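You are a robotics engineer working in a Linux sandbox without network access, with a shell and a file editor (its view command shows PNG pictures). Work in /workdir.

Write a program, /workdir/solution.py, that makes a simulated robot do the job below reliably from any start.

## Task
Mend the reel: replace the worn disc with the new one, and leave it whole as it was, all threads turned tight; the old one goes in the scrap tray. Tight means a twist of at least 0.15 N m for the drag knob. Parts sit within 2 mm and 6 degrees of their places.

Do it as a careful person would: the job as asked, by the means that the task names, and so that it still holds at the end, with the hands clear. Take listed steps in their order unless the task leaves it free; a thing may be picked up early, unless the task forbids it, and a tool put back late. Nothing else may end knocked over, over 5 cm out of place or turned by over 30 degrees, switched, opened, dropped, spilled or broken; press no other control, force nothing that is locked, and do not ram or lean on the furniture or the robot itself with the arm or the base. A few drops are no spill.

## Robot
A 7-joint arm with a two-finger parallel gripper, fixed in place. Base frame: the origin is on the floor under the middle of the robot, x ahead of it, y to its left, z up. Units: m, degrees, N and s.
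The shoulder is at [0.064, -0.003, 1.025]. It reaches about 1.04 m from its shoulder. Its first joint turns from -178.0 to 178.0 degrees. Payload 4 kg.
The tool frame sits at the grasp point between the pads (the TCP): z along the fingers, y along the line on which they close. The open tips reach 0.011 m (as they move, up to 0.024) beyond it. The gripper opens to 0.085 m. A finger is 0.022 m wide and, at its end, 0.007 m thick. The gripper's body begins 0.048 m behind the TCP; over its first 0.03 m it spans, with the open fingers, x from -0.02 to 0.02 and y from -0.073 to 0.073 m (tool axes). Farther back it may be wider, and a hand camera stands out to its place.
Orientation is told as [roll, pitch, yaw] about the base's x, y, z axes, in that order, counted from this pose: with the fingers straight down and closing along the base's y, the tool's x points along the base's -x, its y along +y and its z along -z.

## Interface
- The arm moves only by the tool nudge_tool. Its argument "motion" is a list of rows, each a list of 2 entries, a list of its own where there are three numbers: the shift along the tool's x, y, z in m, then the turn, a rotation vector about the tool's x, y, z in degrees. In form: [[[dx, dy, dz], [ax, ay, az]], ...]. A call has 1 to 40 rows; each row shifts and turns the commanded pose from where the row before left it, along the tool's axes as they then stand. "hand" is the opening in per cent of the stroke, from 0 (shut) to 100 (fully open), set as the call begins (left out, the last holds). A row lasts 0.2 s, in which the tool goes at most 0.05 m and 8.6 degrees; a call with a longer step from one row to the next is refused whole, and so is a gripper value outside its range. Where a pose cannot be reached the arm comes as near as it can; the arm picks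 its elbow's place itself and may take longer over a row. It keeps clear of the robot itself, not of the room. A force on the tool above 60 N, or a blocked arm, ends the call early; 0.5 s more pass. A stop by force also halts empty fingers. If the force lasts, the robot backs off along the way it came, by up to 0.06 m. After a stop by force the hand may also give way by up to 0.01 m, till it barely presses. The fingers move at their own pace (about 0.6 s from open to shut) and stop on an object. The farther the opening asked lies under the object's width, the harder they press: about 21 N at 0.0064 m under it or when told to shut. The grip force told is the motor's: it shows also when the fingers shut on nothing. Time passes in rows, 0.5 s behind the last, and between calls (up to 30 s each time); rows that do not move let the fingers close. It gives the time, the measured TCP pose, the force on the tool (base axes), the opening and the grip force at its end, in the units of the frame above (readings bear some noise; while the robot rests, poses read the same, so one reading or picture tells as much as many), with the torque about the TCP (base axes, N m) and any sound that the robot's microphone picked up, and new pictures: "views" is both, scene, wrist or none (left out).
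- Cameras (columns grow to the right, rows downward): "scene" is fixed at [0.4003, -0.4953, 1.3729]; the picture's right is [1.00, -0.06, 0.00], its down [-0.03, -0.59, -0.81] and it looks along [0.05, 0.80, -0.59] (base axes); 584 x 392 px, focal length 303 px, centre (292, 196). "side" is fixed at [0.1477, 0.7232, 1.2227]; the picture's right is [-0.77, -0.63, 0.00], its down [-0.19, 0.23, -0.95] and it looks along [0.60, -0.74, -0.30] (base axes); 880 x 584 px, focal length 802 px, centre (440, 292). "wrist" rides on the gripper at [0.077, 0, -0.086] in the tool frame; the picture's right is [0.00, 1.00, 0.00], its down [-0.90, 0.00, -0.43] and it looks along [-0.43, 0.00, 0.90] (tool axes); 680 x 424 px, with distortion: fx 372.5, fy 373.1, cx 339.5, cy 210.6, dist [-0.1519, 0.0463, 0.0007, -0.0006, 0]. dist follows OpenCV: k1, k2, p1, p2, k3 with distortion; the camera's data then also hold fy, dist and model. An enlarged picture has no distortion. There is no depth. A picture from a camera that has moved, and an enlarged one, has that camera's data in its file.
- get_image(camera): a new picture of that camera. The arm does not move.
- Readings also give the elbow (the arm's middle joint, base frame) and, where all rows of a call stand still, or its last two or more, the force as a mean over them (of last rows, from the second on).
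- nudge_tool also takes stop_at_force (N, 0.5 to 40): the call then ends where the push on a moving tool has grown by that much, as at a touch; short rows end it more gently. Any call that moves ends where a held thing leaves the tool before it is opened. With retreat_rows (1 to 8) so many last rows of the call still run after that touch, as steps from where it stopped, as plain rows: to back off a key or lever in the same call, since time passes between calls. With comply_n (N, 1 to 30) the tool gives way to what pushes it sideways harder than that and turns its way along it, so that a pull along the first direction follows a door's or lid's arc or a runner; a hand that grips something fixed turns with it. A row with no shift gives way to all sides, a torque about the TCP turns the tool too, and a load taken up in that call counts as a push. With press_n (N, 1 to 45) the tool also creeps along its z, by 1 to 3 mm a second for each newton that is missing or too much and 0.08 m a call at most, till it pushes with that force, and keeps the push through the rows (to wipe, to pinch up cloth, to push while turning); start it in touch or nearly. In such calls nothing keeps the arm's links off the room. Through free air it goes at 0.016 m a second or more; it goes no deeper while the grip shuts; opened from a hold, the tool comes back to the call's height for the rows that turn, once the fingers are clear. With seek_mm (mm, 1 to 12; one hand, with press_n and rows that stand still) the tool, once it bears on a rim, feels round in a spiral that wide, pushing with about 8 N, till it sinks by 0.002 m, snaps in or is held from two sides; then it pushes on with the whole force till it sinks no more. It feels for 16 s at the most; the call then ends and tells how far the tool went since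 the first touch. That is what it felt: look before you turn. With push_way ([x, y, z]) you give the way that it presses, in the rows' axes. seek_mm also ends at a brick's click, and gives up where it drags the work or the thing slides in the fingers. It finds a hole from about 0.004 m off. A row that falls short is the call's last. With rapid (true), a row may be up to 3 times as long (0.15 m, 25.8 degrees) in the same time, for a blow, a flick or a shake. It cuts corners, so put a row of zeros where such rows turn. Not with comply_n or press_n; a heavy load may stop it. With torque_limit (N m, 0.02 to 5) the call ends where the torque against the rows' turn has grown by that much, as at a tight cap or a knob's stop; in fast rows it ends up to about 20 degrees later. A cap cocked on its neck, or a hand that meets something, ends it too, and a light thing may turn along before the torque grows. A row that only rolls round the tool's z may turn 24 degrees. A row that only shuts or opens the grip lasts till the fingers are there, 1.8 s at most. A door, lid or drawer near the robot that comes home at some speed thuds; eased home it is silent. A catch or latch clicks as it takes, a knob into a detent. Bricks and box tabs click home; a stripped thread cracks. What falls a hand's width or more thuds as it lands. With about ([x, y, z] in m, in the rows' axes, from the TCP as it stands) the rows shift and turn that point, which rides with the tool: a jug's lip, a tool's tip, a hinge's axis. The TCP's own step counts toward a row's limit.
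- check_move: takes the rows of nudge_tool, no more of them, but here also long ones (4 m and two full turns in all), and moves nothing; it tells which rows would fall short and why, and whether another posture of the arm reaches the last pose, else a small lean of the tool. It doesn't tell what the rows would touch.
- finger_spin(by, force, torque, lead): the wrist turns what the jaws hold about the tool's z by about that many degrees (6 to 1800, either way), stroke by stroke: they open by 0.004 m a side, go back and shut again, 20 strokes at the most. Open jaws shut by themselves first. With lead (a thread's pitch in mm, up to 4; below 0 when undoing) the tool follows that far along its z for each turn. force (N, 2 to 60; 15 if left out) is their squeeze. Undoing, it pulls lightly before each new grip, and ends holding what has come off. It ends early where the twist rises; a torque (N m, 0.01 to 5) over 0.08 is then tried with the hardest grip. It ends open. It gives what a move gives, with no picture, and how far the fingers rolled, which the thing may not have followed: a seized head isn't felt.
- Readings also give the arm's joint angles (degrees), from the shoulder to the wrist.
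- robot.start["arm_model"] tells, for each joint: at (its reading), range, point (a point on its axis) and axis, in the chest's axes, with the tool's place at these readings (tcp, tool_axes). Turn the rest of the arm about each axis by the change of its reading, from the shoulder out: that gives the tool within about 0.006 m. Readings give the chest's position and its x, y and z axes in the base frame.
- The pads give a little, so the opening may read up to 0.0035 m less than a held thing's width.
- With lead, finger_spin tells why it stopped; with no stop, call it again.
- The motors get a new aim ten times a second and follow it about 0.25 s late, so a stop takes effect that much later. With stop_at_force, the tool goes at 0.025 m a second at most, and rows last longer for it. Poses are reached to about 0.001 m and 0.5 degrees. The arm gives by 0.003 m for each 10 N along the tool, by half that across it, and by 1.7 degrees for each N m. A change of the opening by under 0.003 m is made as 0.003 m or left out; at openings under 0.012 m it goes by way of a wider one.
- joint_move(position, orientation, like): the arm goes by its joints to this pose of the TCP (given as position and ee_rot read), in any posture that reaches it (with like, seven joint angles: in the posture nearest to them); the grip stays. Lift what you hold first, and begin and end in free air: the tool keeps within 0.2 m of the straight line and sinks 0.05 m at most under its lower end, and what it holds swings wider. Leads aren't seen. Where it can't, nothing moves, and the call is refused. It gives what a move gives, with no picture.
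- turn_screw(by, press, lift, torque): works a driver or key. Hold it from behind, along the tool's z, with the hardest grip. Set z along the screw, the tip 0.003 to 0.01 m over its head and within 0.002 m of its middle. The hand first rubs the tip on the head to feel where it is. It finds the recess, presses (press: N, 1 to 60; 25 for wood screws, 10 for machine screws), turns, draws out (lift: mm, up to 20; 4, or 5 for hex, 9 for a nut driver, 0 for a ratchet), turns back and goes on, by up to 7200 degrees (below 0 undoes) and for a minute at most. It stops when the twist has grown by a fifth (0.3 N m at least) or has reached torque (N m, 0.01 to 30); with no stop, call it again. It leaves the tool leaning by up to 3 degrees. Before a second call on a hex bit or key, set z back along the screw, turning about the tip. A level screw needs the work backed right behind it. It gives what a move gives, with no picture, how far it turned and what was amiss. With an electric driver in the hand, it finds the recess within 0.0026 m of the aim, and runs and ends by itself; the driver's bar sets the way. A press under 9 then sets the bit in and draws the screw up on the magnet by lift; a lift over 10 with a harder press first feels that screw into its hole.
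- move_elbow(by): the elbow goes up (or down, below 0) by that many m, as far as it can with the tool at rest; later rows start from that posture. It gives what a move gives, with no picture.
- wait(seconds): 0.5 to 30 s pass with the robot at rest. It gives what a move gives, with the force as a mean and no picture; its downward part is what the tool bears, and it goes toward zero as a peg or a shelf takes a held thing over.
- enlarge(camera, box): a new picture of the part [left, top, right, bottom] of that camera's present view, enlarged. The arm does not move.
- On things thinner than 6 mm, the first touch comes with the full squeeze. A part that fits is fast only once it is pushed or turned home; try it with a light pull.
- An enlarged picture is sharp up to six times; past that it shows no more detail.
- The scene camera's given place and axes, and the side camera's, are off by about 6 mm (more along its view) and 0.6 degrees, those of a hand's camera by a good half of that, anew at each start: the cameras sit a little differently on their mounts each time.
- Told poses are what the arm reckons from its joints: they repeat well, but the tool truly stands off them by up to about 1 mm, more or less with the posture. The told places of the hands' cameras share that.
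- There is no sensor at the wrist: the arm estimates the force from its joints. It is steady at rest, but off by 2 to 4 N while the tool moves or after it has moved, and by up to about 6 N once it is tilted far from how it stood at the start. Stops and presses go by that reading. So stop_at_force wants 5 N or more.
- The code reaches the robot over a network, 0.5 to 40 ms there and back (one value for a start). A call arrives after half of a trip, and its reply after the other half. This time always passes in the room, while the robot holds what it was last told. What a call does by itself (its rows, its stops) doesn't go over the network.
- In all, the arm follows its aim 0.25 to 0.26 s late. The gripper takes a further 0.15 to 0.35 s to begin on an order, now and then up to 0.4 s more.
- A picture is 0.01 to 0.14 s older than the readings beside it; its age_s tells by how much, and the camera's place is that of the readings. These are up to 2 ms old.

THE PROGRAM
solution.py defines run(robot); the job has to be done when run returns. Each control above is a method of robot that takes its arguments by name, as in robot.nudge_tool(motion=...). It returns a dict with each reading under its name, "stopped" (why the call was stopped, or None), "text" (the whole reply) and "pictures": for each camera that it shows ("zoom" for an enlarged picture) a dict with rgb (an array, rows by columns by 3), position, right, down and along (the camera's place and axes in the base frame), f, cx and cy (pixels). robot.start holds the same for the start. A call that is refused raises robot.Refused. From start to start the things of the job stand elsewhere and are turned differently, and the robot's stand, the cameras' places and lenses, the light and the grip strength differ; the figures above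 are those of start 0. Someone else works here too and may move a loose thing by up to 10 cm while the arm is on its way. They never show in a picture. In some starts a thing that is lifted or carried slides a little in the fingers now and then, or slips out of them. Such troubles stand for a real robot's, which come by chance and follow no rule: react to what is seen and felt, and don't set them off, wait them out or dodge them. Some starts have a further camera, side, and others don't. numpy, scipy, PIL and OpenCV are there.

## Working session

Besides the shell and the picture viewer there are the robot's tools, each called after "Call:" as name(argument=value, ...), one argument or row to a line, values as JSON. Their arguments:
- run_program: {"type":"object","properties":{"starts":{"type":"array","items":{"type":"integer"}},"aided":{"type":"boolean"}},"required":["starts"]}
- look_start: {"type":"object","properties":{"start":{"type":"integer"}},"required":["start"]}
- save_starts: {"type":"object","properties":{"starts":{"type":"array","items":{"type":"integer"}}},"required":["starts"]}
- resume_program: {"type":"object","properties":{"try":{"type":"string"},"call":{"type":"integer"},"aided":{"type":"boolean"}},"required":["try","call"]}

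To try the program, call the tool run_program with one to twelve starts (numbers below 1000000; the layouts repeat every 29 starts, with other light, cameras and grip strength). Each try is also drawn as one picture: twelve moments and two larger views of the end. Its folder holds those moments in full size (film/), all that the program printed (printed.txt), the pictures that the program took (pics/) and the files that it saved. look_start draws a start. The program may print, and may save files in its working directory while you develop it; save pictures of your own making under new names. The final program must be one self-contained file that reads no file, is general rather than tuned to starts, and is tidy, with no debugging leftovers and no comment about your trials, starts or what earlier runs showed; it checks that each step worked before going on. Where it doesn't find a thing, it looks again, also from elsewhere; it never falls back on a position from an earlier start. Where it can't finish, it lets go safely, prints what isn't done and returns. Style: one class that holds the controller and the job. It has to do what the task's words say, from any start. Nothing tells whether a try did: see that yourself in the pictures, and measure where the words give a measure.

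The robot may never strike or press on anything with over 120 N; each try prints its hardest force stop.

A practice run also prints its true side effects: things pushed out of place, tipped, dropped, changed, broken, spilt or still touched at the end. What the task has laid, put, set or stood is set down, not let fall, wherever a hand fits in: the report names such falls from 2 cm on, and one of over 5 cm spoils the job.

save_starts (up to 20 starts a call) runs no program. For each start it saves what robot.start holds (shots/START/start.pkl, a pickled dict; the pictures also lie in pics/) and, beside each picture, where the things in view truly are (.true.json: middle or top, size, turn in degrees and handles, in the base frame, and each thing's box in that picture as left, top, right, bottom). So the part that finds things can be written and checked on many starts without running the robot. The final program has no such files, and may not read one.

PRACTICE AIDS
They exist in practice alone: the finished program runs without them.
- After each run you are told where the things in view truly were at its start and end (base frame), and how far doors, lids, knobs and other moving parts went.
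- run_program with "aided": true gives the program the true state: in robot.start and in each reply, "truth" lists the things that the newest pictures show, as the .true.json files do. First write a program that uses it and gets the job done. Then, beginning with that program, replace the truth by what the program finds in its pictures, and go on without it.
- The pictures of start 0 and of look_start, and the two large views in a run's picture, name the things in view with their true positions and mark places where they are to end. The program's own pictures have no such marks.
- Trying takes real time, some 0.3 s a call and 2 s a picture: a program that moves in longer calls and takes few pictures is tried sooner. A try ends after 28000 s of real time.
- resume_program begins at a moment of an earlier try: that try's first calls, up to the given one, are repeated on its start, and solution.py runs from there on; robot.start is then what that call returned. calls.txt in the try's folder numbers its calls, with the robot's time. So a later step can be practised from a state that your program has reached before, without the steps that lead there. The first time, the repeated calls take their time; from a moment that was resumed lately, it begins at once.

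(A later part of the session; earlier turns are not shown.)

Call:
run_program(
  starts=[4,5,6,7,8,9,10,11,12,13],
  aided=true,
)

```text
start 4: the program ran to its end; ended at 431 s after 306 calls; force stops 0; side effects: none; picture: runs/009_start4/film.png
truly, at the start (base frame, m): new disc middle [0.703, -0.091, 0.739], turned 8.0 degrees; ratchet plate middle [0.71, 0.1, 0.778], turned -90.0 degrees; line spool middle [0.71, 0.1, 0.804], turned -90.0 degrees; drag collar middle [0.71, 0.1, 0.828], turned -90.0 degrees; drag knob middle [0.71, 0.1, 0.843], turned -90.0 degrees; scrap tray top [0.78, -0.23, 0.734], turned -90.0 degrees
truly, at the end (base frame, m): new disc middle [0.71, 0.1, 0.775], turned 8.0 degrees; ratchet plate middle [0.711, 0.1, 0.778], turned -90.0 degrees; line spool middle [0.71, 0.1, 0.804], turned -89.0 degrees; drag collar middle [0.709, 0.1, 0.828], turned -89.0 degrees; drag knob middle [0.71, 0.1, 0.848], turned 100.0 degrees; worn disc middle [0.785, -0.231, 0.743], turned -91.0 degrees; scrap tray top [0.78, -0.23, 0.734], turned -90.0 degrees; scrap tray middle [0.78, -0.23, 0.741], turned -90.0 degrees; leaflet middle [1.086, 0.065, 0.863], turned -96.0 degrees
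 0.03, 0.03] open 0.0281 g 20.9 j [6, 39, -24, 87, 18, 58, -34]
drag collar carried t 392.6 p [0.7095, 0.1004, 0.8784] [-0.1, -0.1, -179.8] F [-1.1, -1.4, -0.6] T [0.03, -0.01, -0.15] open 0.0281 g 20.5 j [1, 58, -22, 46, 19, 79, -17]
    truth drag collar [0.709, 0.101, 0.859] [0.853, 0.865] yaw -89.0 tilt 1 seen rel [ -0.5   0.6 -19.4]
   fine 4 [-0.4 -0.6 -0.5]
drag collar in, short by -0.6 t 398.2 p [0.7097, 0.0997, 0.8468] [0.0, 0.0, -179.8] F [-1.4, -2.1, 7.0] T [0.11, 0.15, 0.0] open 0.0281 g 21.0 j [1, 60, -22, 48, 19, 75, -18]
    truth drag collar [0.709, 0.1, 0.828] [0.822, 0.834] yaw -89.0 tilt 0 seen rel [ -0.3   0.1 -57.7]
    truth drag knob [0.541, 0.1, 0.739] [0.73, 0.748] yaw -134.0 tilt 0 seen rel [ 0.000e+00 -1.000e-01 -1.511e+02]
    truth drag knob [0.541, 0.1, 0.739] [0.73, 0.748] yaw -134.0 tilt 0 seen rel [  0.   -0.6 -69. ]
   fine 4 [0.4 0.  0.2]
drag knob at t 410.5 p [0.5411, 0.1001, 0.7558] [0.0, -0.2, 179.8] F [0.4, -1.9, 0.5] T [0.06, 0.12, 0.11] open 0.0484 g 0.1 j [0, 48, -18, 96, 22, 39, -30]
drag knob grip t 411.6 p [0.5412, 0.1002, 0.7557] [0.0, -0.2, 179.8] F [0.3, -1.8, 0.4] T [0.07, 0.12, 0.1] open 0.0335 g 17.8 j [0, 48, -18, 96, 22, 39, -30]
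    truth drag knob [0.541, 0.101, 0.739] [0.73, 0.748] yaw -134.0 tilt 0 seen rel [ -0.2   0.8 -16.7]
drag knob lifted t 412.8 p [0.5418, 0.1003, 0.7709] [0.0, -0.2, 179.8] F [0.1, -1.4, -1.3] T [0.11, 0.21, -0.04] open 0.0335 g 18.2 j [0, 46, -19, 96, 21, 41, -29]
drag knob risen t 414.1 p [0.5412, 0.1002, 0.8792] [0.1, -0.2, 179.8] F [0.4, -2.0, 0.0] T [0.05, 0.05, -0.07] open 0.0335 g 18.3 j [-3, 37, -24, 91, 17, 56, -26]
drag knob carried t 417.0 p [0.7103, 0.1015, 0.8781] [0.1, 0.3, -90.0] F [-0.1, -1.5, 0.0] T [0.13, -0.13, 0.06] open 0.0335 g 17.8 j [-4, 62, -41, 45, 36, 82, 66]
    truth drag knob [0.71, 0.101, 0.861] [0.852, 0.871] yaw -44.0 tilt 0 seen rel [ -0.3  -0.5 -17.1]
   fine 4 [-0.3 -0.4  0.1]
      ! 421.6 stopped in row 7: the force on the tool changed by as much as was asked; the commanded pose now lies on the row's line, as far along as the tool got
knob touch t 421.6 p [0.71, 0.1003, 0.8655] [0.2, -0.2, -89.7] F [-1.2, -1.6, 1.7] T [0.1, -0.13, 0.04] open 0.0335 g 17.8 j [-4, 62, -40, 47, 36, 80, 66]
first turn t 427.7 p [0.7092, 0.0987, 0.8647] [-0.2, 0.3, 54.0] F [-0.6, -2.4, 2.8] T [-0.06, 0.51, 0.07] open 0.0335 g 18.2 j [10, 57, 5, 48, -4, 76, -133]
    truth drag knob [0.71, 0.1, 0.848] [0.839, 0.857] yaw 100.0 tilt 0 seen rel [  0.8   1.3 -16.7]

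start 5: the program ran to its end; ended at 385 s after 285 calls; force stops 0; side effects: none; picture: runs/009_start5/film.png
truly, at the start (base frame, m): new disc middle [0.548, 0.052, 0.739], turned 128.0 degrees; line spool middle [0.66, 0.2, 0.804], turned -90.0 degrees; drag collar middle [0.66, 0.2, 0.828], turned -90.0 degrees; drag knob middle [0.66, 0.2, 0.843], turned -90.0 degrees; scrap tray top [0.73, -0.13, 0.734], turned -90.0 degrees
truly, at the end (base frame, m): new disc middle [0.66, 0.2, 0.775], turned 128.0 degrees; line spool middle [0.66, 0.2, 0.804], turned -90.0 degrees; drag collar middle [0.66, 0.2, 0.828], turned -90.0 degrees; drag knob middle [0.66, 0.2, 0.848], turned -147.0 degrees; worn disc middle [0.73, -0.13, 0.743], turned -91.0 degrees; scrap tray top [0.73, -0.13, 0.734], turned -90.0 degrees; leaflet middle [0.978, 0.153, 0.863], turned -78.0 degrees; scrap tray middle [0.73, -0.13, 0.741], turned -90.0 degrees
T [-0.31, 0.08, -0.12] open 0.0281 g 24.5 j [14, 41, -33, 86, 24, 60, -53]
drag collar carried t 345.7 p [0.6603, 0.1999, 0.8772] [-0.2, 0.3, -179.8] F [-1.9, 1.0, -1.5] T [-0.19, -0.09, -0.01] open 0.0281 g 24.2 j [6, 56, -31, 55, 26, 75, -32]
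    truth drag collar [0.661, 0.2, 0.858] [0.851, 0.864] yaw -90.0 tilt 1 seen rel [  0.7   0.1 -19.2]
   fine 4 [ 0.4 -0.3 -0.5]
drag collar in, short by -1.4 t 351.2 p [0.6601, 0.1999, 0.8468] [-0.1, 0.4, -179.9] F [-2.7, -0.7, 4.4] T [-0.16, 0.04, 0.01] open 0.0281 g 25.2 j [6, 57, -30, 57, 26, 71, -33]
    truth drag collar [0.66, 0.2, 0.828] [0.822, 0.834] yaw -90.0 tilt 0 seen rel [  0.1  -0.9 -59.8]
    truth drag knob [0.491, 0.2, 0.739] [0.73, 0.748] yaw -20.0 tilt 0 seen rel [   0.8    0.4 -150.6]
    truth drag knob [0.491, 0.2, 0.739] [0.73, 0.748] yaw -20.0 tilt 0 seen rel [ -0.1  -0.8 -68.4]
   fine 4 [-0.2 -0.1 -0.6]
drag knob at t 363.3 p [0.4907, 0.2004, 0.756] [0.1, -0.2, -179.8] F [-0.8, 1.2, -0.6] T [-0.22, 0.02, 0.13] open 0.0484 g 0.0 j [8, 48, -26, 100, 31, 40, -51]
drag knob grip t 364.4 p [0.4907, 0.2004, 0.7558] [0.1, -0.2, -179.8] F [-0.8, 1.2, -0.6] T [-0.21, 0.01, 0.12] open 0.034 g 22.1 j [8, 48, -26, 100, 31, 40, -51]
    truth drag knob [0.491, 0.201, 0.739] [0.73, 0.748] yaw -21.0 tilt 0 seen rel [  0.3   0.6 -16.8]
drag knob lifted t 365.5 p [0.4905, 0.2, 0.7713] [0.1, -0.2, -179.8] F [-1.3, 1.1, -2.1] T [-0.11, -0.09, -0.04] open 0.034 g 21.9 j [8, 47, -27, 99, 30, 42, -50]
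drag knob risen t 366.8 p [0.4904, 0.1993, 0.8799] [-0.3, 0.0, 179.9] F [0.6, 1.1, -1.9] T [-0.21, 0.07, -0.11] open 0.034 g 21.8 j [4, 37, -32, 94, 23, 55, -44]
drag knob carried t 369.7 p [0.6598, 0.2006, 0.8773] [0.3, -0.1, -90.1] F [-0.7, 0.3, -0.6] T [-0.12, -0.09, 0.04] open 0.034 g 21.9 j [1, 60, -50, 54, 43, 80, 50]
    truth drag knob [0.66, 0.201, 0.861] [0.851, 0.87] yaw 69.0 tilt 0 seen rel [  0.2   0.4 -16.3]
   fine 4 [-0.4 -0.2 -0.4]
      ! 375.2 stopped in row 8: the force on the tool changed by as much as was asked; the commanded pose now lies on the row's line, as far along as the tool got
knob touch t 375.2 p [0.6601, 0.1993, 0.8655] [0.0, -0.2, -90.2] F [0.8, 1.2, 0.1] T [-0.28, 0.12, -0.07] open 0.034 g 21.4 j [1, 61, -49, 55, 43, 79, 50]
first turn t 381.3 p [0.6602, 0.1996, 0.8651] [0.0, 0.1, 53.7] F [-1.1, -0.4, 2.5] T [-0.31, 0.03, 0.02] open 0.034 g 22.4 j [19, 53, 1, 56, -1, 71, -144]
    truth drag knob [0.66, 0.2, 0.848] [0.839, 0.857] yaw -147.0 tilt 0 seen rel [ -0.2   0.4 -17.1]

start 6: the program crashed; ended at 203 s after 115 calls; force stops 0; side effects: none; picture: runs/009_start6/film.png
truly, at the start (base frame, m): new disc middle [0.745, -0.08, 0.739], turned -140.0 degrees; line spool middle [0.71, 0.1, 0.804], turned -90.0 degrees; drag collar middle [0.71, 0.1, 0.828], turned -90.0 degrees; drag knob middle [0.71, 0.1, 0.843], turned -90.0 degrees; scrap tray top [0.78, -0.23, 0.734], turned -90.0 degrees
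truly, at the end (base frame, m): new disc middle [0.745, -0.08, 0.739], turned -140.0 degrees; ratchet plate middle [0.71, 0.1, 0.778], turned -90.0 degrees; line spool middle [0.64, 0.291, 0.756], turned -90.0 degrees; drag collar middle [0.54, 0.18, 0.736], turned -91.0 degrees; drag knob middle [0.54, 0.1, 0.739], turned -17.0 degrees; worn disc middle [0.71, 0.1, 0.775], turned -90.0 degrees; scrap tray top [0.78, -0.23, 0.734], turned -90.0 degrees; leaflet middle [1.042, 0.107, 0.863], turned -111.0 degrees
s much as was asked; the commanded pose now lies on the row's line, as far along as the tool got
drag collar down t 175.1 p [0.5404, 0.1799, 0.7553] [0.0, -0.1, 179.9] F [0.7, -0.1, 1.2] T [0.16, 0.1, 0.2] open 0.0281 g 37.4 j [2, 53, -32, 92, 36, 46, -49]
    truth drag collar [0.54, 0.18, 0.736] [0.73, 0.742] yaw -91.0 tilt 0 seen rel [ -0.2   0.1 -69.3]
    truth line spool [0.71, 0.1, 0.804] [0.778, 0.831] yaw -90.0 tilt 0 seen rel [  0.   -0.2 -85.3]
   fine 4 [-0.4  0.4  0.9]
line spool at t 186.7 p [0.7095, 0.1007, 0.8354] [-0.1, -0.3, 180.0] F [-0.5, -0.5, 1.9] T [0.29, 0.06, 0.21] open 0.0468 g 0.0 j [-3, 63, -34, 48, 30, 76, -23]
line spool grip t 187.8 p [0.7094, 0.1003, 0.8356] [-0.2, 0.2, 180.0] F [0.8, 0.0, -0.1] T [0.15, 0.15, 0.23] open 0.034 g 38.4 j [-3, 62, -34, 49, 30, 75, -23]
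    truth line spool [0.71, 0.1, 0.805] [0.778, 0.831] yaw -90.0 tilt 0 seen rel [  0.6  -0.3 -30.6]
line spool lifted t 191.4 p [0.7096, 0.1001, 0.9103] [-0.3, 0.1, -180.0] F [-0.1, -0.5, -2.9] T [0.19, -0.02, 0.16] open 0.034 g 38.8 j [-2, 59, -36, 42, 30, 85, -21]
    truth line spool [0.71, 0.1, 0.879] [0.853, 0.906] yaw -90.0 tilt 0 seen rel [  0.4  -0.1 -31.3]
line spool carried t 194.8 p [0.6409, 0.2892, 0.9127] [-0.3, 0.1, 180.0] F [-0.6, -0.2, -2.4] T [0.2, -0.01, 0.11] open 0.034 g 38.9 j [15, 57, -35, 45, 29, 83, -39]
    truth line spool [0.639, 0.291, 0.767] [0.74, 0.794] yaw -90.0 tilt 0 seen rel [  0.4  -0.4 -30.5]
      ! 199.1 stopped in row 8: the force on the tool changed by as much as was asked; the commanded pose now lies on the row's line, as far along as the tool got
line spool down t 199.1 p [0.6389, 0.2909, 0.7873] [-0.1, 0.2, -180.0] F [-0.1, -0.6, 1.2] T [0.18, 0.12, 0.12] open 0.034 g 38.3 j [14, 64, -33, 55, 32, 68, -43]
    truth line spool [0.64, 0.291, 0.756] [0.73, 0.783] yaw -90.0 tilt 0 seen rel [  0.9   0.5 -81.6]
Traceback (most recent call last):
  File "solution.py", line 170, in run
    try: b.job()
         ~~~~~^^
  File "solution.py", line 156, in job
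    s.pick(n,True); s.put(n,xy,.73)
    ~~~~~~^^^^^^^^
  File "solution.py", line 83, in pick
    f=s.at(n)
  File "solution.py", line 64, in at
    t=s.truth[n]; return np.array([*t['centre'][:2],t['foot_top_z'][0]])
      ~~~~~~~^^^
KeyError: 'ratchet plate'

start 7: the program ran to its end; ended at 282 s after 188 calls; force stops 0; side effects: none; picture: runs/009_start7/film.png
truly, at the start (base frame, m): new disc middle [0.648, -0.071, 0.739], turned -28.0 degrees; ratchet plate middle [0.71, 0.1, 0.778], turned -90.0 degrees; line spool middle [0.71, 0.1, 0.804], turned -90.0 degrees; drag collar middle [0.71, 0.1, 0.828], turned -90.0 degrees; drag knob middle [0.71, 0.1, 0.843], turned -90.0 degrees; worn disc middle [0.71, 0.1, 0.775], turned -90.0 degrees; scrap tray top [0.78, -0.23, 0.734], turned -90.0 degrees
truly, at the end (base frame, m): new disc middle [0.69, 0.064, 0.784], turned -20.0 degrees; ratchet plate middle [0.52, 0.292, 0.738], turned -90.0 degrees; line spool middle [0.64, 0.291, 0.756], turned -90.0 degrees; drag collar middle [0.54, 0.18, 0.736], turned -90.0 degrees; drag knob middle [0.541, 0.101, 0.739], turned -14.0 degrees; worn disc middle [0.784, -0.229, 0.743], turned -89.0 degrees; scrap tray top [0.78, -0.23, 0.734], turned -90.0 degrees; leaflet middle [0.978, 0.138, 0.863], turned -106.0 degrees; scrap tray middle [0.78, -0.23, 0.741], turned -90.0 degrees
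22, 69, -23, 20, 19, 82, 15]
    truth worn disc [0.784, -0.229, 0.755] [0.74, 0.77] yaw -89.0 tilt 10 seen rel [  4.7   1.  -20.5]
      ! 251.6 stopped in row 9: the force on the tool changed by as much as was asked; the commanded pose now lies on the row's line, as far along as the tool got
worn disc down t 251.6 p [0.7798, -0.2297, 0.7635] [0.1, 9.8, -179.7] F [0.4, -1.3, 0.1] T [0.19, 0.24, 0.01] open 0.0221 g 29.2 j [-25, 74, -25, 32, 22, 67, 12]
    truth worn disc [0.784, -0.229, 0.743] [0.734, 0.751] yaw -89.0 tilt 0 seen rel [  5.2   1.5 -71.4]
    truth new disc [0.648, -0.071, 0.739] [0.73, 0.747] yaw -28.0 tilt 0 seen rel [  -0.5    0.8 -151.7]
    truth new disc [0.648, -0.071, 0.739] [0.73, 0.747] yaw -28.0 tilt 0 seen rel [  0.4   0.8 -68.6]
   fine 4 [-0.7 -0.5 -0.2]
new disc at t 268.8 p [0.6478, -0.0717, 0.7598] [0.0, 0.4, -179.9] F [0.2, -1.5, 0.6] T [0.05, 0.23, 0.03] open 0.0355 g 0.1 j [-18, 58, -22, 73, 23, 54, -8]
new disc grip t 270.2 p [0.6478, -0.0716, 0.7598] [0.0, 0.4, -179.9] F [0.2, -1.3, 0.6] T [0.03, 0.23, 0.03] open 0.0216 g 29.6 j [-18, 58, -22, 73, 23, 54, -8]
    truth new disc [0.648, -0.07, 0.739] [0.73, 0.748] yaw -28.0 tilt 0 seen rel [  0.2   1.6 -20.8]
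new disc lifted t 271.4 p [0.6475, -0.0718, 0.7756] [0.0, 0.4, -180.0] F [0.2, -0.8, -1.0] T [0.05, 0.3, -0.06] open 0.0216 g 30.3 j [-18, 56, -22, 73, 23, 55, -8]
new disc risen t 272.7 p [0.648, -0.0717, 0.882] [0.1, 0.0, -180.0] F [0.4, -1.3, -1.7] T [0.09, 0.33, -0.24] open 0.0216 g 29.5 j [-19, 49, -26, 67, 21, 69, -6]
      ! 274.8 stopped in row 7: the held thing left the tool; the commanded pose is now the measured one
new disc carried t 274.8 p [0.7102, 0.0991, 0.8835] [-0.2, -0.1, -180.0] F [0.4, -0.7, -0.9] T [0.0, 0.21, 0.04] open 0.0103 g 0.1 j [1, 58, -23, 45, 19, 80, -17]
LOST new disc t 274.8 p [0.7102, 0.0991, 0.8835] [-0.2, -0.1, -180.0] F [0.4, -0.7, -0.9] T [0.0, 0.21, 0.04] open 0.0103 g 0.1 j [1, 58, -23, 45, 19, 80, -17]
    truth new disc [0.69, 0.064, 0.784] [0.765, 0.804] yaw -20.0 tilt 16 seen rel [-20.2 -35.1 -99.5]
    truth new disc [0.69, 0.064, 0.784] [0.765, 0.804] yaw -20.0 tilt 16 seen rel [-20.  -35.4 -99.5]
    truth new disc [0.69, 0.064, 0.784] [0.765, 0.804] yaw -20.0 tilt 16 seen rel [-20.  -35.4 -99.5]
    truth new disc [0.69, 0.064, 0.784] [0.765, 0.804] yaw -20.0 tilt 16 seen rel [ -20.   -35.  -136.7]
    truth new disc [0.69, 0.064, 0.784] [0.765, 0.804] yaw -20.0 tilt 16 seen rel [   0.4   -1.1 -135.6]
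gave up tilted

start 8: the program ran to its end; ended at 401 s after 289 calls; force stops 0; side effects: none; picture: runs/009_start8/film.png
truly, at the start (base frame, m): new disc middle [0.627, 0.022, 0.739], turned 112.0 degrees; line spool middle [0.66, 0.2, 0.804], turned -90.0 degrees; drag collar middle [0.66, 0.2, 0.828], turned -90.0 degrees; drag knob middle [0.66, 0.2, 0.843], turned -90.0 degrees; scrap tray top [0.73, -0.13, 0.734], turned -90.0 degrees
truly, at the end (base frame, m): new disc middle [0.66, 0.2, 0.775], turned 109.0 degrees; line spool middle [0.66, 0.2, 0.804], turned -91.0 degrees; drag collar middle [0.66, 0.2, 0.828], turned -91.0 degrees; drag knob middle [0.66, 0.2, 0.848], turned -145.0 degrees; worn disc middle [0.731, -0.13, 0.743], turned -90.0 degrees; scrap tray top [0.73, -0.13, 0.734], turned -90.0 degrees; leaflet middle [0.939, 0.318, 0.863], turned -74.0 degrees; scrap tray middle [0.73, -0.13, 0.741], turned -90.0 degrees
1, -0.2] T [0.11, 0.02, -0.1] open 0.0279 g 36.8 j [17, 40, -27, 86, 20, 59, -48]
drag collar carried t 363.4 p [0.6598, 0.2006, 0.8776] [0.2, 0.0, -179.9] F [-0.8, 1.3, -1.3] T [-0.12, -0.1, -0.06] open 0.0279 g 36.4 j [9, 55, -24, 55, 20, 74, -29]
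    truth drag collar [0.66, 0.2, 0.858] [0.852, 0.864] yaw -91.0 tilt 0 seen rel [  0.2  -0.6 -19.6]
   fine 4 [ 0.5  0.5 -0.2]
drag collar in, short by -0.5 t 369.0 p [0.6606, 0.2002, 0.8471] [-0.1, 0.1, -180.0] F [-2.6, 0.3, 3.5] T [-0.05, -0.1, -0.12] open 0.0279 g 37.1 j [8, 56, -25, 57, 22, 70, -30]
    truth drag collar [0.66, 0.2, 0.828] [0.822, 0.834] yaw -91.0 tilt 0 seen rel [ -0.2  -0.6 -58.8]
    truth drag knob [0.49, 0.2, 0.739] [0.73, 0.748] yaw -18.0 tilt 0 seen rel [   0.5   -0.4 -151.6]
    truth drag knob [0.49, 0.2, 0.739] [0.73, 0.748] yaw -18.0 tilt 0 seen rel [  0.3  -0.7 -68.7]
   fine 2 [ 0.2 -0.1  0.1]
drag knob at t 379.8 p [0.4903, 0.2005, 0.7553] [-0.1, -0.3, 180.0] F [-0.7, 0.1, 1.2] T [0.03, -0.13, 0.03] open 0.0485 g 0.1 j [11, 47, -21, 100, 25, 38, -46]
drag knob grip t 380.9 p [0.4905, 0.1994, 0.7549] [-0.1, -0.3, 180.0] F [-1.0, 0.4, 1.3] T [-0.09, -0.11, 0.0] open 0.034 g 32.1 j [11, 47, -21, 100, 25, 38, -46]
    truth drag knob [0.49, 0.2, 0.739] [0.73, 0.749] yaw -19.0 tilt 0 seen rel [ -0.5   0.6 -15.9]
drag knob lifted t 382.1 p [0.4904, 0.1997, 0.7709] [-0.1, -0.3, 180.0] F [-2.1, 0.3, -1.2] T [0.04, -0.32, -0.07] open 0.034 g 31.6 j [11, 46, -22, 100, 24, 40, -46]
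drag knob risen t 383.5 p [0.4898, 0.1995, 0.8777] [0.1, 0.0, 180.0] F [-1.3, -0.7, -1.7] T [0.1, -0.09, -0.14] open 0.034 g 31.6 j [7, 36, -27, 95, 19, 54, -42]
drag knob carried t 386.4 p [0.66, 0.2, 0.8781] [0.1, 0.1, -90.4] F [-1.3, 0.8, -2.2] T [-0.04, -0.14, -0.11] open 0.034 g 31.5 j [2, 59, -45, 54, 38, 79, 52]
    truth drag knob [0.66, 0.199, 0.862] [0.853, 0.872] yaw 71.0 tilt 1 seen rel [  0.   -1.  -16.1]
   fine 4 [-0.4 -0.3  0.4]
      ! 391.5 stopped in row 8: the force on the tool changed by as much as was asked; the commanded pose now lies on the row's line, as far along as the tool got
knob touch t 391.5 p [0.6604, 0.2002, 0.8646] [0.0, -0.2, -90.2] F [-1.6, 0.2, -1.0] T [0.0, -0.09, -0.3] open 0.034 g 31.9 j [2, 60, -44, 55, 38, 77, 52]
first turn t 397.6 p [0.66, 0.1993, 0.8641] [-0.1, 0.0, 53.8] F [-2.8, -1.3, 5.3] T [-0.09, -0.1, -0.18] open 0.034 g 31.4 j [21, 53, 6, 57, -5, 71, -142]
    truth drag knob [0.66, 0.2, 0.848] [0.839, 0.857] yaw -145.0 tilt 0 seen rel [  0.    0.7 -16.1]

start 9: the program ran to its end; ended at 402 s after 314 calls; force stops 0; side effects: none; picture: runs/009_start9/film.png
truly, at the start (base frame, m): new disc middle [0.465, -0.05, 0.739], turned 18.0 degrees; ratchet plate middle [0.56, 0.1, 0.778], turned -90.0 degrees; line spool middle [0.56, 0.1, 0.804], turned -90.0 degrees; drag collar middle [0.56, 0.1, 0.828], turned -90.0 degrees; drag knob middle [0.56, 0.1, 0.843], turned -90.0 degrees; scrap tray top [0.63, -0.23, 0.734], turned -90.0 degrees; scrap tray middle [0.63, -0.23, 0.741], turned -90.0 degrees
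truly, at the end (base frame, m): new disc middle [0.56, 0.1, 0.775], turned 18.0 degrees; ratchet plate middle [0.56, 0.099, 0.778], turned -79.0 degrees; line spool middle [0.56, 0.1, 0.804], turned -90.0 degrees; drag collar middle [0.56, 0.099, 0.828], turned -90.0 degrees; drag knob middle [0.56, 0.1, 0.848], turned -153.0 degrees; worn disc middle [0.629, -0.23, 0.743], turned -90.0 degrees; scrap tray top [0.63, -0.23, 0.734], turned -90.0 degrees; leaflet middle [0.836, 0.068, 0.863], turned -85.0 degrees; scrap tray middle [0.63, -0.23, 0.741], turned -90.0 degrees
3, -0.19] open 0.028 g 26.6 j [-1, 28, -41, 113, 24, 48, -53]
drag collar carried t 360.7 p [0.5605, 0.0988, 0.8786] [0.0, 0.2, -179.9] F [-1.0, 0.1, -2.5] T [-0.1, -0.25, -0.16] open 0.028 g 26.8 j [-10, 42, -37, 87, 28, 60, -33]
    truth drag collar [0.562, 0.098, 0.859] [0.853, 0.865] yaw -90.0 tilt 0 seen rel [  1.5  -0.8 -19.6]
   fine 4 [ 0.4 -0.8 -0.1]
drag collar in, short by 0.3 t 366.3 p [0.5593, 0.1001, 0.8479] [0.0, -0.3, -179.9] F [-2.8, 1.3, 5.4] T [-0.21, -0.16, 0.04] open 0.028 g 26.7 j [-9, 44, -35, 88, 29, 57, -34]
    truth drag collar [0.56, 0.099, 0.828] [0.822, 0.834] yaw -90.0 tilt 0 seen rel [  0.4  -0.8 -58. ]
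    truth drag knob [0.39, 0.099, 0.739] [0.73, 0.748] yaw -19.0 tilt 0 seen rel [  -0.7   -1.2 -150.3]
    truth drag knob [0.39, 0.099, 0.739] [0.73, 0.748] yaw -19.0 tilt 0 seen rel [  0.7  -0.1 -68.6]
   fine 4 [ 0.7 -0.3  0. ]
drag knob at t 380.6 p [0.3905, 0.0991, 0.7562] [0.1, -0.1, 179.7] F [0.3, 0.7, 0.9] T [0.05, -0.11, 0.03] open 0.048 g 0.0 j [0, 39, -23, 125, 39, 23, -55]
drag knob grip t 381.7 p [0.3905, 0.099, 0.7563] [0.1, -0.1, 179.7] F [0.4, 0.5, 0.7] T [0.08, -0.09, 0.05] open 0.0339 g 23.5 j [0, 39, -23, 125, 39, 23, -55]
    truth drag knob [0.39, 0.099, 0.739] [0.73, 0.749] yaw -19.0 tilt 1 seen rel [ -0.5   0.  -17.3]
drag knob lifted t 382.8 p [0.3909, 0.0987, 0.7712] [0.1, 0.0, 179.7] F [-0.2, 1.0, -0.8] T [-0.03, -0.06, -0.17] open 0.0339 g 24.1 j [-2, 37, -26, 125, 37, 26, -53]
drag knob risen t 384.1 p [0.3903, 0.0986, 0.8797] [-0.3, -0.3, -179.7] F [0.4, -0.2, -1.7] T [0.12, -0.03, -0.1] open 0.0339 g 23.9 j [-16, 25, -42, 118, 23, 45, -40]
drag knob carried t 387.0 p [0.5605, 0.0994, 0.8786] [0.0, 0.1, -90.0] F [0.8, 1.9, -2.3] T [-0.42, 0.11, 0.06] open 0.0336 g 23.2 j [-20, 50, -58, 86, 44, 68, 44]
    truth drag knob [0.561, 0.099, 0.862] [0.852, 0.871] yaw 65.0 tilt 1 seen rel [  0.5  -0.4 -16.6]
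   fine 4 [ 0.1 -0.3 -0.1]
      ! 392.0 stopped in row 8: the force on the tool changed by as much as was asked; the commanded pose now lies on the row's line, as far along as the tool got
knob touch t 392.0 p [0.5599, 0.1009, 0.8659] [0.0, 0.1, -90.1] F [-0.7, 2.8, -2.5] T [0.08, -0.23, 0.15] open 0.0336 g 23.1 j [-19, 51, -58, 87, 46, 67, 43]
first turn t 398.1 p [0.5598, 0.1003, 0.8648] [0.2, -0.1, 54.0] F [-0.9, 3.3, 2.4] T [-0.09, 0.04, 0.06] open 0.0336 g 23.0 j [13, 37, 3, 89, -2, 54, -135]
    truth drag knob [0.56, 0.1, 0.848] [0.839, 0.857] yaw -153.0 tilt 0 seen rel [  0.2  -0.3 -16.8]

start 10: the program ran to its end; ended at 400 s after 293 calls; force stops 0; side effects: none; picture: runs/009_start10/film.png
truly, at the start (base frame, m): new disc middle [0.699, -0.037, 0.739], turned -177.0 degrees; line spool middle [0.66, 0.15, 0.804], turned -90.0 degrees; drag collar middle [0.66, 0.15, 0.828], turned -90.0 degrees; drag knob middle [0.66, 0.15, 0.843], turned -90.0 degrees; scrap tray top [0.73, -0.18, 0.734], turned -90.0 degrees
truly, at the end (base frame, m): new disc middle [0.66, 0.15, 0.775], turned -178.0 degrees; line spool middle [0.66, 0.15, 0.804], turned -90.0 degrees; drag collar middle [0.66, 0.15, 0.828], turned -90.0 degrees; drag knob middle [0.66, 0.15, 0.848], turned 125.0 degrees; worn disc middle [0.733, -0.18, 0.743], turned -91.0 degrees; scrap tray top [0.73, -0.18, 0.734], turned -90.0 degrees; leaflet middle [0.919, 0.206, 0.863], turned -74.0 degrees; scrap tray middle [0.73, -0.18, 0.741], turned -90.0 degrees
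T [-0.09, 0.0, 0.12] open 0.0279 g 41.7 j [14, 36, -22, 92, 16, 56, -42]
drag collar carried t 360.1 p [0.6603, 0.1494, 0.8765] [-0.3, -0.1, -179.8] F [-0.9, 0.2, 0.6] T [0.16, -0.01, 0.05] open 0.0279 g 41.9 j [5, 52, -20, 59, 16, 71, -23]
    truth drag collar [0.66, 0.149, 0.857] [0.851, 0.863] yaw -90.0 tilt 0 seen rel [ -0.3  -0.4 -19.5]
   fine 4 [ 0.6  0.4 -1.1]
drag collar in, short by 0.4 t 365.7 p [0.6604, 0.1499, 0.8479] [0.0, -0.1, -179.8] F [-3.8, -0.7, 8.6] T [0.12, -0.17, 0.03] open 0.0279 g 42.2 j [5, 54, -21, 61, 18, 68, -24]
    truth drag collar [0.66, 0.15, 0.828] [0.822, 0.834] yaw -90.0 tilt 0 seen rel [ -0.3   0.  -58.6]
    truth drag knob [0.49, 0.151, 0.739] [0.73, 0.748] yaw -110.0 tilt 0 seen rel [   0.8    0.6 -151.6]
    truth drag knob [0.49, 0.151, 0.739] [0.73, 0.748] yaw -110.0 tilt 0 seen rel [  0.2  -0.7 -68.5]
   fine 4 [ 0.1  0.5 -0.7]
drag knob at t 378.4 p [0.4901, 0.1513, 0.7561] [0.0, -0.1, 179.6] F [-0.1, 0.5, 1.5] T [-0.01, -0.17, 0.05] open 0.0484 g 0.0 j [8, 45, -17, 104, 21, 34, -38]
drag knob grip t 380.5 p [0.4901, 0.1512, 0.7561] [0.0, -0.1, 179.6] F [0.3, -0.3, 1.7] T [0.1, -0.13, 0.02] open 0.0335 g 41.9 j [8, 45, -17, 104, 21, 34, -38]
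    truth drag knob [0.49, 0.151, 0.739] [0.73, 0.748] yaw -110.0 tilt 0 seen rel [ -0.1  -0.2 -17.1]
drag knob lifted t 381.6 p [0.4903, 0.151, 0.771] [0.0, -0.1, 179.6] F [0.2, 0.3, 0.2] T [-0.05, 0.0, 0.03] open 0.0335 g 42.2 j [8, 43, -18, 104, 20, 36, -38]
drag knob risen t 383.1 p [0.4901, 0.1512, 0.8799] [-0.1, 0.2, -180.0] F [0.3, 0.1, 0.3] T [0.03, -0.03, -0.03] open 0.0335 g 42.1 j [4, 33, -24, 98, 16, 52, -34]
drag knob carried t 385.9 p [0.6597, 0.1504, 0.8776] [-0.1, -0.3, -89.8] F [0.4, 0.9, 1.3] T [-0.12, 0.0, 0.02] open 0.0335 g 41.7 j [-2, 57, -42, 59, 35, 76, 57]
    truth drag knob [0.659, 0.151, 0.861] [0.851, 0.87] yaw -20.0 tilt 0 seen rel [ -0.7   0.6 -16.6]
   fine 4 [-0.8  0.3 -0.4]
      ! 390.7 stopped in row 7: the force on the tool changed by as much as was asked; the commanded pose now lies on the row's line, as far along as the tool got
knob touch t 390.7 p [0.6603, 0.1494, 0.866] [0.1, -0.3, -90.0] F [1.3, -0.4, 1.5] T [0.07, 0.02, 0.04] open 0.0335 g 42.1 j [-2, 57, -41, 60, 36, 74, 56]
first turn t 396.8 p [0.6605, 0.1507, 0.8655] [-0.2, -0.1, 54.3] F [2.5, 0.7, 4.1] T [0.04, 0.08, -0.01] open 0.0335 g 41.0 j [19, 51, 11, 61, -9, 68, -134]
    truth drag knob [0.66, 0.15, 0.848] [0.839, 0.857] yaw 125.0 tilt 0 seen rel [ -0.5  -0.7 -17.5]

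start 11: the program ran to its end; ended at 377 s after 283 calls; force stops 0; side effects: none; picture: runs/009_start11/film.png
truly, at the start (base frame, m): new disc middle [0.654, -0.108, 0.739], turned 53.0 degrees; ratchet plate middle [0.61, 0.05, 0.778], turned -90.0 degrees; line spool middle [0.61, 0.05, 0.804], turned -90.0 degrees; drag collar middle [0.61, 0.05, 0.828], turned -90.0 degrees; drag knob middle [0.61, 0.05, 0.843], turned -90.0 degrees; scrap tray top [0.68, -0.28, 0.734], turned -90.0 degrees
truly, at the end (base frame, m): new disc middle [0.61, 0.049, 0.775], turned 53.0 degrees; ratchet plate middle [0.61, 0.049, 0.778], turned -91.0 degrees; line spool middle [0.61, 0.049, 0.804], turned -90.0 degrees; drag collar middle [0.61, 0.049, 0.828], turned -89.0 degrees; drag knob middle [0.61, 0.05, 0.848], turned -145.0 degrees; worn disc middle [0.68, -0.28, 0.743], turned -90.0 degrees; scrap tray top [0.68, -0.28, 0.734], turned -90.0 degrees; leaflet middle [0.947, 0.011, 0.863], turned -85.0 degrees; scrap tray middle [0.68, -0.28, 0.741], turned -90.0 degrees
g 22.7 j [-1, 28, -27, 109, 17, 48, -35]
drag collar carried t 337.7 p [0.6104, 0.0494, 0.8781] [0.1, -0.2, 179.9] F [-1.1, -0.8, -0.8] T [0.26, -0.17, -0.12] open 0.028 g 22.8 j [-8, 44, -25, 77, 19, 63, -19]
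    truth drag collar [0.611, 0.049, 0.859] [0.853, 0.865] yaw -89.0 tilt 0 seen rel [  0.6  -0.4 -19.1]
   fine 4 [-0.4 -0.5 -0.4]
drag collar in, short by -0.3 t 343.4 p [0.6102, 0.0495, 0.8468] [0.1, 0.0, 179.9] F [-1.9, -0.6, 7.4] T [0.14, -0.03, -0.11] open 0.028 g 22.5 j [-8, 46, -24, 79, 20, 59, -20]
    truth drag collar [0.61, 0.049, 0.828] [0.822, 0.834] yaw -89.0 tilt 0 seen rel [  0.8  -0.7 -57.6]
    truth drag knob [0.44, 0.049, 0.739] [0.73, 0.748] yaw -18.0 tilt 0 seen rel [ 4.00e-01 -1.00e-01 -1.51e+02]
    truth drag knob [0.44, 0.049, 0.739] [0.73, 0.748] yaw -18.0 tilt 0 seen rel [ -0.1  -0.1 -68.9]
   fine 4 [-0.6  0.7  0.6]
drag knob at t 355.9 p [0.4391, 0.0495, 0.7553] [-0.1, 0.0, -179.8] F [0.0, 0.0, 0.0] T [0.08, 0.0, -0.15] open 0.048 g 0.2 j [-5, 40, -17, 118, 26, 25, -31]
drag knob grip t 357.3 p [0.4391, 0.0495, 0.7555] [-0.1, 0.0, -179.8] F [0.4, -0.2, 0.3] T [0.11, 0.03, -0.14] open 0.0339 g 20.6 j [-5, 40, -17, 118, 26, 25, -31]
    truth drag knob [0.44, 0.049, 0.739] [0.73, 0.748] yaw -18.0 tilt 0 seen rel [  0.9  -0.5 -16.5]
drag knob lifted t 358.4 p [0.4398, 0.0491, 0.7709] [-0.1, 0.0, -179.8] F [-0.1, -0.3, -1.2] T [0.17, -0.04, -0.25] open 0.0339 g 20.7 j [-6, 38, -18, 118, 24, 28, -30]
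drag knob risen t 359.9 p [0.4398, 0.0493, 0.8783] [-0.1, 0.0, -179.8] F [0.4, -0.2, -1.1] T [0.16, -0.02, -0.18] open 0.0339 g 20.2 j [-13, 26, -28, 112, 16, 46, -23]
drag knob carried t 362.6 p [0.6096, 0.049, 0.8776] [-0.2, -0.1, -90.5] F [-0.4, -2.0, -1.2] T [0.34, -0.14, -0.07] open 0.0339 g 20.6 j [-18, 50, -46, 77, 36, 69, 59]
    truth drag knob [0.609, 0.05, 0.861] [0.852, 0.87] yaw 71.0 tilt 0 seen rel [ -0.6   1.  -16.6]
   fine 4 [-0.2  0.1 -0.4]
      ! 367.4 stopped in row 8: the force on the tool changed by as much as was asked; the commanded pose now lies on the row's line, as far along as the tool got
knob touch t 367.4 p [0.6103, 0.0491, 0.8656] [0.0, -0.1, -90.2] F [0.3, -2.0, 0.0] T [0.31, -0.07, -0.31] open 0.0339 g 20.1 j [-18, 51, -46, 78, 37, 67, 58]
first turn t 373.5 p [0.6107, 0.0508, 0.8651] [-0.3, -0.1, 53.6] F [0.4, 0.2, 5.0] T [0.09, 0.0, -0.06] open 0.0339 g 20.7 j [12, 42, 13, 79, -10, 59, -124]
    truth drag knob [0.61, 0.05, 0.848] [0.839, 0.857] yaw -145.0 tilt 0 seen rel [ -0.7  -0.8 -17.1]

start 12: the program ran to its end; ended at 409 s after 311 calls; force stops 0; side effects: none; picture: runs/009_start12/film.png
truly, at the start (base frame, m): new disc middle [0.721, -0.046, 0.739], turned -135.0 degrees; line spool middle [0.66, 0.15, 0.804], turned -90.0 degrees; drag collar middle [0.66, 0.15, 0.828], turned -90.0 degrees; drag knob middle [0.66, 0.15, 0.843], turned -90.0 degrees; scrap tray top [0.73, -0.18, 0.734], turned -90.0 degrees
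truly, at the end (base frame, m): ratchet plate middle [0.659, 0.15, 0.778], turned -90.0 degrees; line spool middle [0.66, 0.15, 0.804], turned -91.0 degrees; drag collar middle [0.659, 0.15, 0.828], turned -91.0 degrees; drag knob middle [0.66, 0.15, 0.848], turned -133.0 degrees; worn disc middle [0.734, -0.181, 0.743], turned -90.0 degrees; scrap tray top [0.73, -0.18, 0.734], turned -90.0 degrees; leaflet middle [0.932, 0.094, 0.863], turned -95.0 degrees; scrap tray middle [0.73, -0.18, 0.741], turned -90.0 degrees
 T [0.08, -0.02, -0.11] open 0.0279 g 25.7 j [14, 36, -23, 92, 16, 55, -42]
drag collar carried t 369.9 p [0.6593, 0.1499, 0.878] [-0.1, 0.2, 179.9] F [0.2, -0.4, -2.3] T [0.14, 0.02, 0.01] open 0.0279 g 26.3 j [5, 52, -20, 60, 16, 71, -24]
    truth drag collar [0.66, 0.149, 0.859] [0.852, 0.865] yaw -90.0 tilt 0 seen rel [  0.7  -0.9 -19. ]
   fine 4 [ 0.1  0.5 -0.4]
drag collar in, short by -0.5 t 375.6 p [0.6595, 0.1506, 0.8475] [0.0, 0.3, 179.9] F [-0.5, -0.1, 3.7] T [-0.05, 0.1, 0.03] open 0.0279 g 25.7 j [5, 54, -21, 62, 18, 67, -25]
    truth drag collar [0.659, 0.15, 0.828] [0.822, 0.834] yaw -91.0 tilt 0 seen rel [ -0.8  -0.3 -58.4]
    truth drag knob [0.489, 0.149, 0.739] [0.73, 0.748] yaw -10.0 tilt 0 seen rel [   0.3   -0.3 -151.3]
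    truth drag knob [0.489, 0.149, 0.739] [0.73, 0.748] yaw -10.0 tilt 0 seen rel [  0.    0.7 -68.4]
   fine 4 [-0.1  0.3 -0.3]
drag knob at t 388.1 p [0.4892, 0.1485, 0.7559] [0.2, 0.1, 179.9] F [0.8, 1.2, -2.2] T [-0.11, 0.04, -0.01] open 0.048 g 0.0 j [8, 45, -17, 104, 22, 34, -38]
drag knob grip t 389.2 p [0.4892, 0.1484, 0.756] [-0.3, 0.0, 179.9] F [0.6, 0.9, -2.8] T [-0.13, 0.0, -0.03] open 0.0337 g 22.2 j [7, 45, -17, 104, 21, 34, -38]
    truth drag knob [0.489, 0.148, 0.739] [0.73, 0.748] yaw -10.0 tilt 0 seen rel [ -0.2  -0.4 -17. ]
drag knob lifted t 390.3 p [0.4888, 0.1483, 0.7715] [-0.3, 0.1, 179.9] F [0.2, 0.9, -1.6] T [-0.08, -0.03, -0.04] open 0.0337 g 22.1 j [7, 43, -18, 104, 21, 36, -37]
drag knob risen t 391.6 p [0.4891, 0.1489, 0.879] [0.3, -0.2, 179.9] F [-0.3, 1.3, -2.9] T [-0.17, -0.06, -0.03] open 0.0337 g 22.5 j [4, 33, -23, 98, 16, 52, -34]
drag knob carried t 394.6 p [0.6605, 0.151, 0.8791] [0.0, 0.0, -89.9] F [1.4, -0.3, -2.7] T [0.17, 0.21, 0.02] open 0.0337 g 22.6 j [-3, 57, -42, 58, 35, 76, 57]
    truth drag knob [0.66, 0.151, 0.862] [0.853, 0.871] yaw 80.0 tilt 0 seen rel [ -0.5   0.  -17.1]
   fine 4 [-0.2 -0.6 -0.2]
      ! 399.5 stopped in row 8: the force on the tool changed by as much as was asked; the commanded pose now lies on the row's line, as far along as the tool got
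knob touch t 399.5 p [0.6602, 0.1499, 0.8662] [0.0, 0.0, -90.1] F [1.9, -0.7, -0.2] T [0.06, 0.11, 0.12] open 0.0337 g 23.0 j [-3, 57, -42, 60, 35, 74, 56]
first turn t 405.6 p [0.6603, 0.151, 0.8647] [0.1, -0.4, 54.1] F [0.2, 0.4, 2.7] T [0.14, 0.0, 0.07] open 0.0337 g 21.9 j [18, 51, 10, 61, -9, 68, -134]
    truth drag knob [0.66, 0.15, 0.848] [0.839, 0.857] yaw -133.0 tilt 0 seen rel [ -0.3  -1.  -16.7]

start 13: the program ran to its end; ended at 383 s after 283 calls; force stops 0; side effects: none; picture: runs/009_start13/film.png
truly, at the start (base frame, m): new disc middle [0.584, -0.087, 0.739], turned -75.0 degrees; ratchet plate middle [0.66, 0.2, 0.778], turned -90.0 degrees; line spool middle [0.66, 0.2, 0.804], turned -90.0 degrees; drag collar middle [0.66, 0.2, 0.828], turned -90.0 degrees; drag knob middle [0.66, 0.2, 0.843], turned -90.0 degrees; scrap tray top [0.73, -0.13, 0.734], turned -90.0 degrees
truly, at the end (base frame, m): new disc middle [0.66, 0.2, 0.775], turned -74.0 degrees; ratchet plate middle [0.661, 0.2, 0.778], turned -90.0 degrees; line spool middle [0.66, 0.2, 0.804], turned -90.0 degrees; drag collar middle [0.66, 0.201, 0.828], turned -89.0 degrees; drag knob middle [0.66, 0.2, 0.848], turned -143.0 degrees; scrap tray top [0.73, -0.13, 0.734], turned -90.0 degrees; leaflet middle [0.987, 0.23, 0.863], turned -74.0 degrees; scrap tray middle [0.73, -0.13, 0.741], turned -90.0 degrees
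 F [1.6, -0.5, -2.7] T [0.07, 0.3, 0.1] open 0.0281 g 23.5 j [15, 40, -30, 86, 22, 59, -50]
drag collar carried t 346.5 p [0.6598, 0.1998, 0.8787] [0.0, 0.1, -179.8] F [-0.8, 1.8, -2.8] T [-0.28, -0.12, 0.03] open 0.0281 g 23.8 j [8, 55, -27, 55, 23, 75, -30]
    truth drag collar [0.66, 0.199, 0.859] [0.853, 0.866] yaw -89.0 tilt 0 seen rel [  0.2  -0.8 -19.7]
   fine 4 [-0.1  0.5 -0.1]
drag collar in, short by -0.5 t 352.1 p [0.66, 0.2008, 0.8472] [-0.1, -0.1, -179.8] F [-1.7, 0.1, 3.9] T [0.08, 0.06, 0.16] open 0.0281 g 24.0 j [8, 57, -27, 57, 23, 71, -31]
    truth drag collar [0.66, 0.201, 0.828] [0.822, 0.834] yaw -89.0 tilt 0 seen rel [  0.1   0.8 -59.6]
    truth drag knob [0.491, 0.199, 0.739] [0.73, 0.748] yaw -17.0 tilt 0 seen rel [   0.3   -0.5 -151.2]
    truth drag knob [0.491, 0.199, 0.739] [0.73, 0.748] yaw -17.0 tilt 0 seen rel [ -0.4   0.  -68.4]
   fine 1 [0.1 0.  0.1]
drag knob at t 361.9 p [0.4908, 0.1988, 0.756] [0.0, -0.1, 179.9] F [0.4, -1.0, 1.2] T [0.14, 0.11, 0.27] open 0.0479 g 0.1 j [10, 48, -23, 100, 27, 38, -48]
drag knob grip t 363.2 p [0.4909, 0.1987, 0.7561] [0.0, -0.1, -179.7] F [0.7, 0.0, -0.4] T [0.02, 0.14, 0.22] open 0.034 g 21.8 j [10, 48, -23, 100, 28, 38, -48]
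    truth drag knob [0.491, 0.198, 0.739] [0.73, 0.748] yaw -17.0 tilt 1 seen rel [  0.1  -0.7 -17.1]
drag knob lifted t 364.4 p [0.4909, 0.1986, 0.7713] [0.0, 0.0, -179.6] F [0.7, 1.3, -2.1] T [-0.21, 0.13, 0.0] open 0.034 g 21.7 j [10, 46, -24, 100, 27, 40, -47]
drag knob risen t 365.7 p [0.4907, 0.1982, 0.8797] [0.0, -0.1, 179.9] F [0.0, 0.6, -4.5] T [-0.11, 0.1, 0.11] open 0.034 g 21.1 j [6, 36, -29, 94, 20, 55, -42]
drag knob carried t 368.5 p [0.6599, 0.2002, 0.8792] [0.2, 0.0, -90.5] F [-0.6, 0.0, -1.1] T [0.03, 0.03, 0.06] open 0.034 g 21.4 j [2, 59, -46, 54, 39, 79, 51]
    truth drag knob [0.66, 0.2, 0.862] [0.853, 0.872] yaw 72.0 tilt 1 seen rel [  0.1  -0.2 -17.2]
   fine 4 [ 0.1 -0.3 -0.6]
      ! 373.3 stopped in row 7: the force on the tool changed by as much as was asked; the commanded pose now lies on the row's line, as far along as the tool got
knob touch t 373.3 p [0.6599, 0.2, 0.866] [0.1, 0.0, -90.0] F [-0.9, 0.5, 1.0] T [0.06, 0.0, 0.21] open 0.034 g 21.4 j [2, 60, -46, 55, 39, 78, 51]
first turn t 379.4 p [0.6595, 0.2001, 0.8654] [0.2, 0.0, 54.1] F [-3.6, -0.2, 4.1] T [-0.07, 0.08, 0.18] open 0.034 g 21.2 j [20, 53, 4, 56, -4, 71, -142]
    truth drag knob [0.66, 0.2, 0.848] [0.839, 0.857] yaw -143.0 tilt 0 seen rel [  0.5  -0.1 -17.4]
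```

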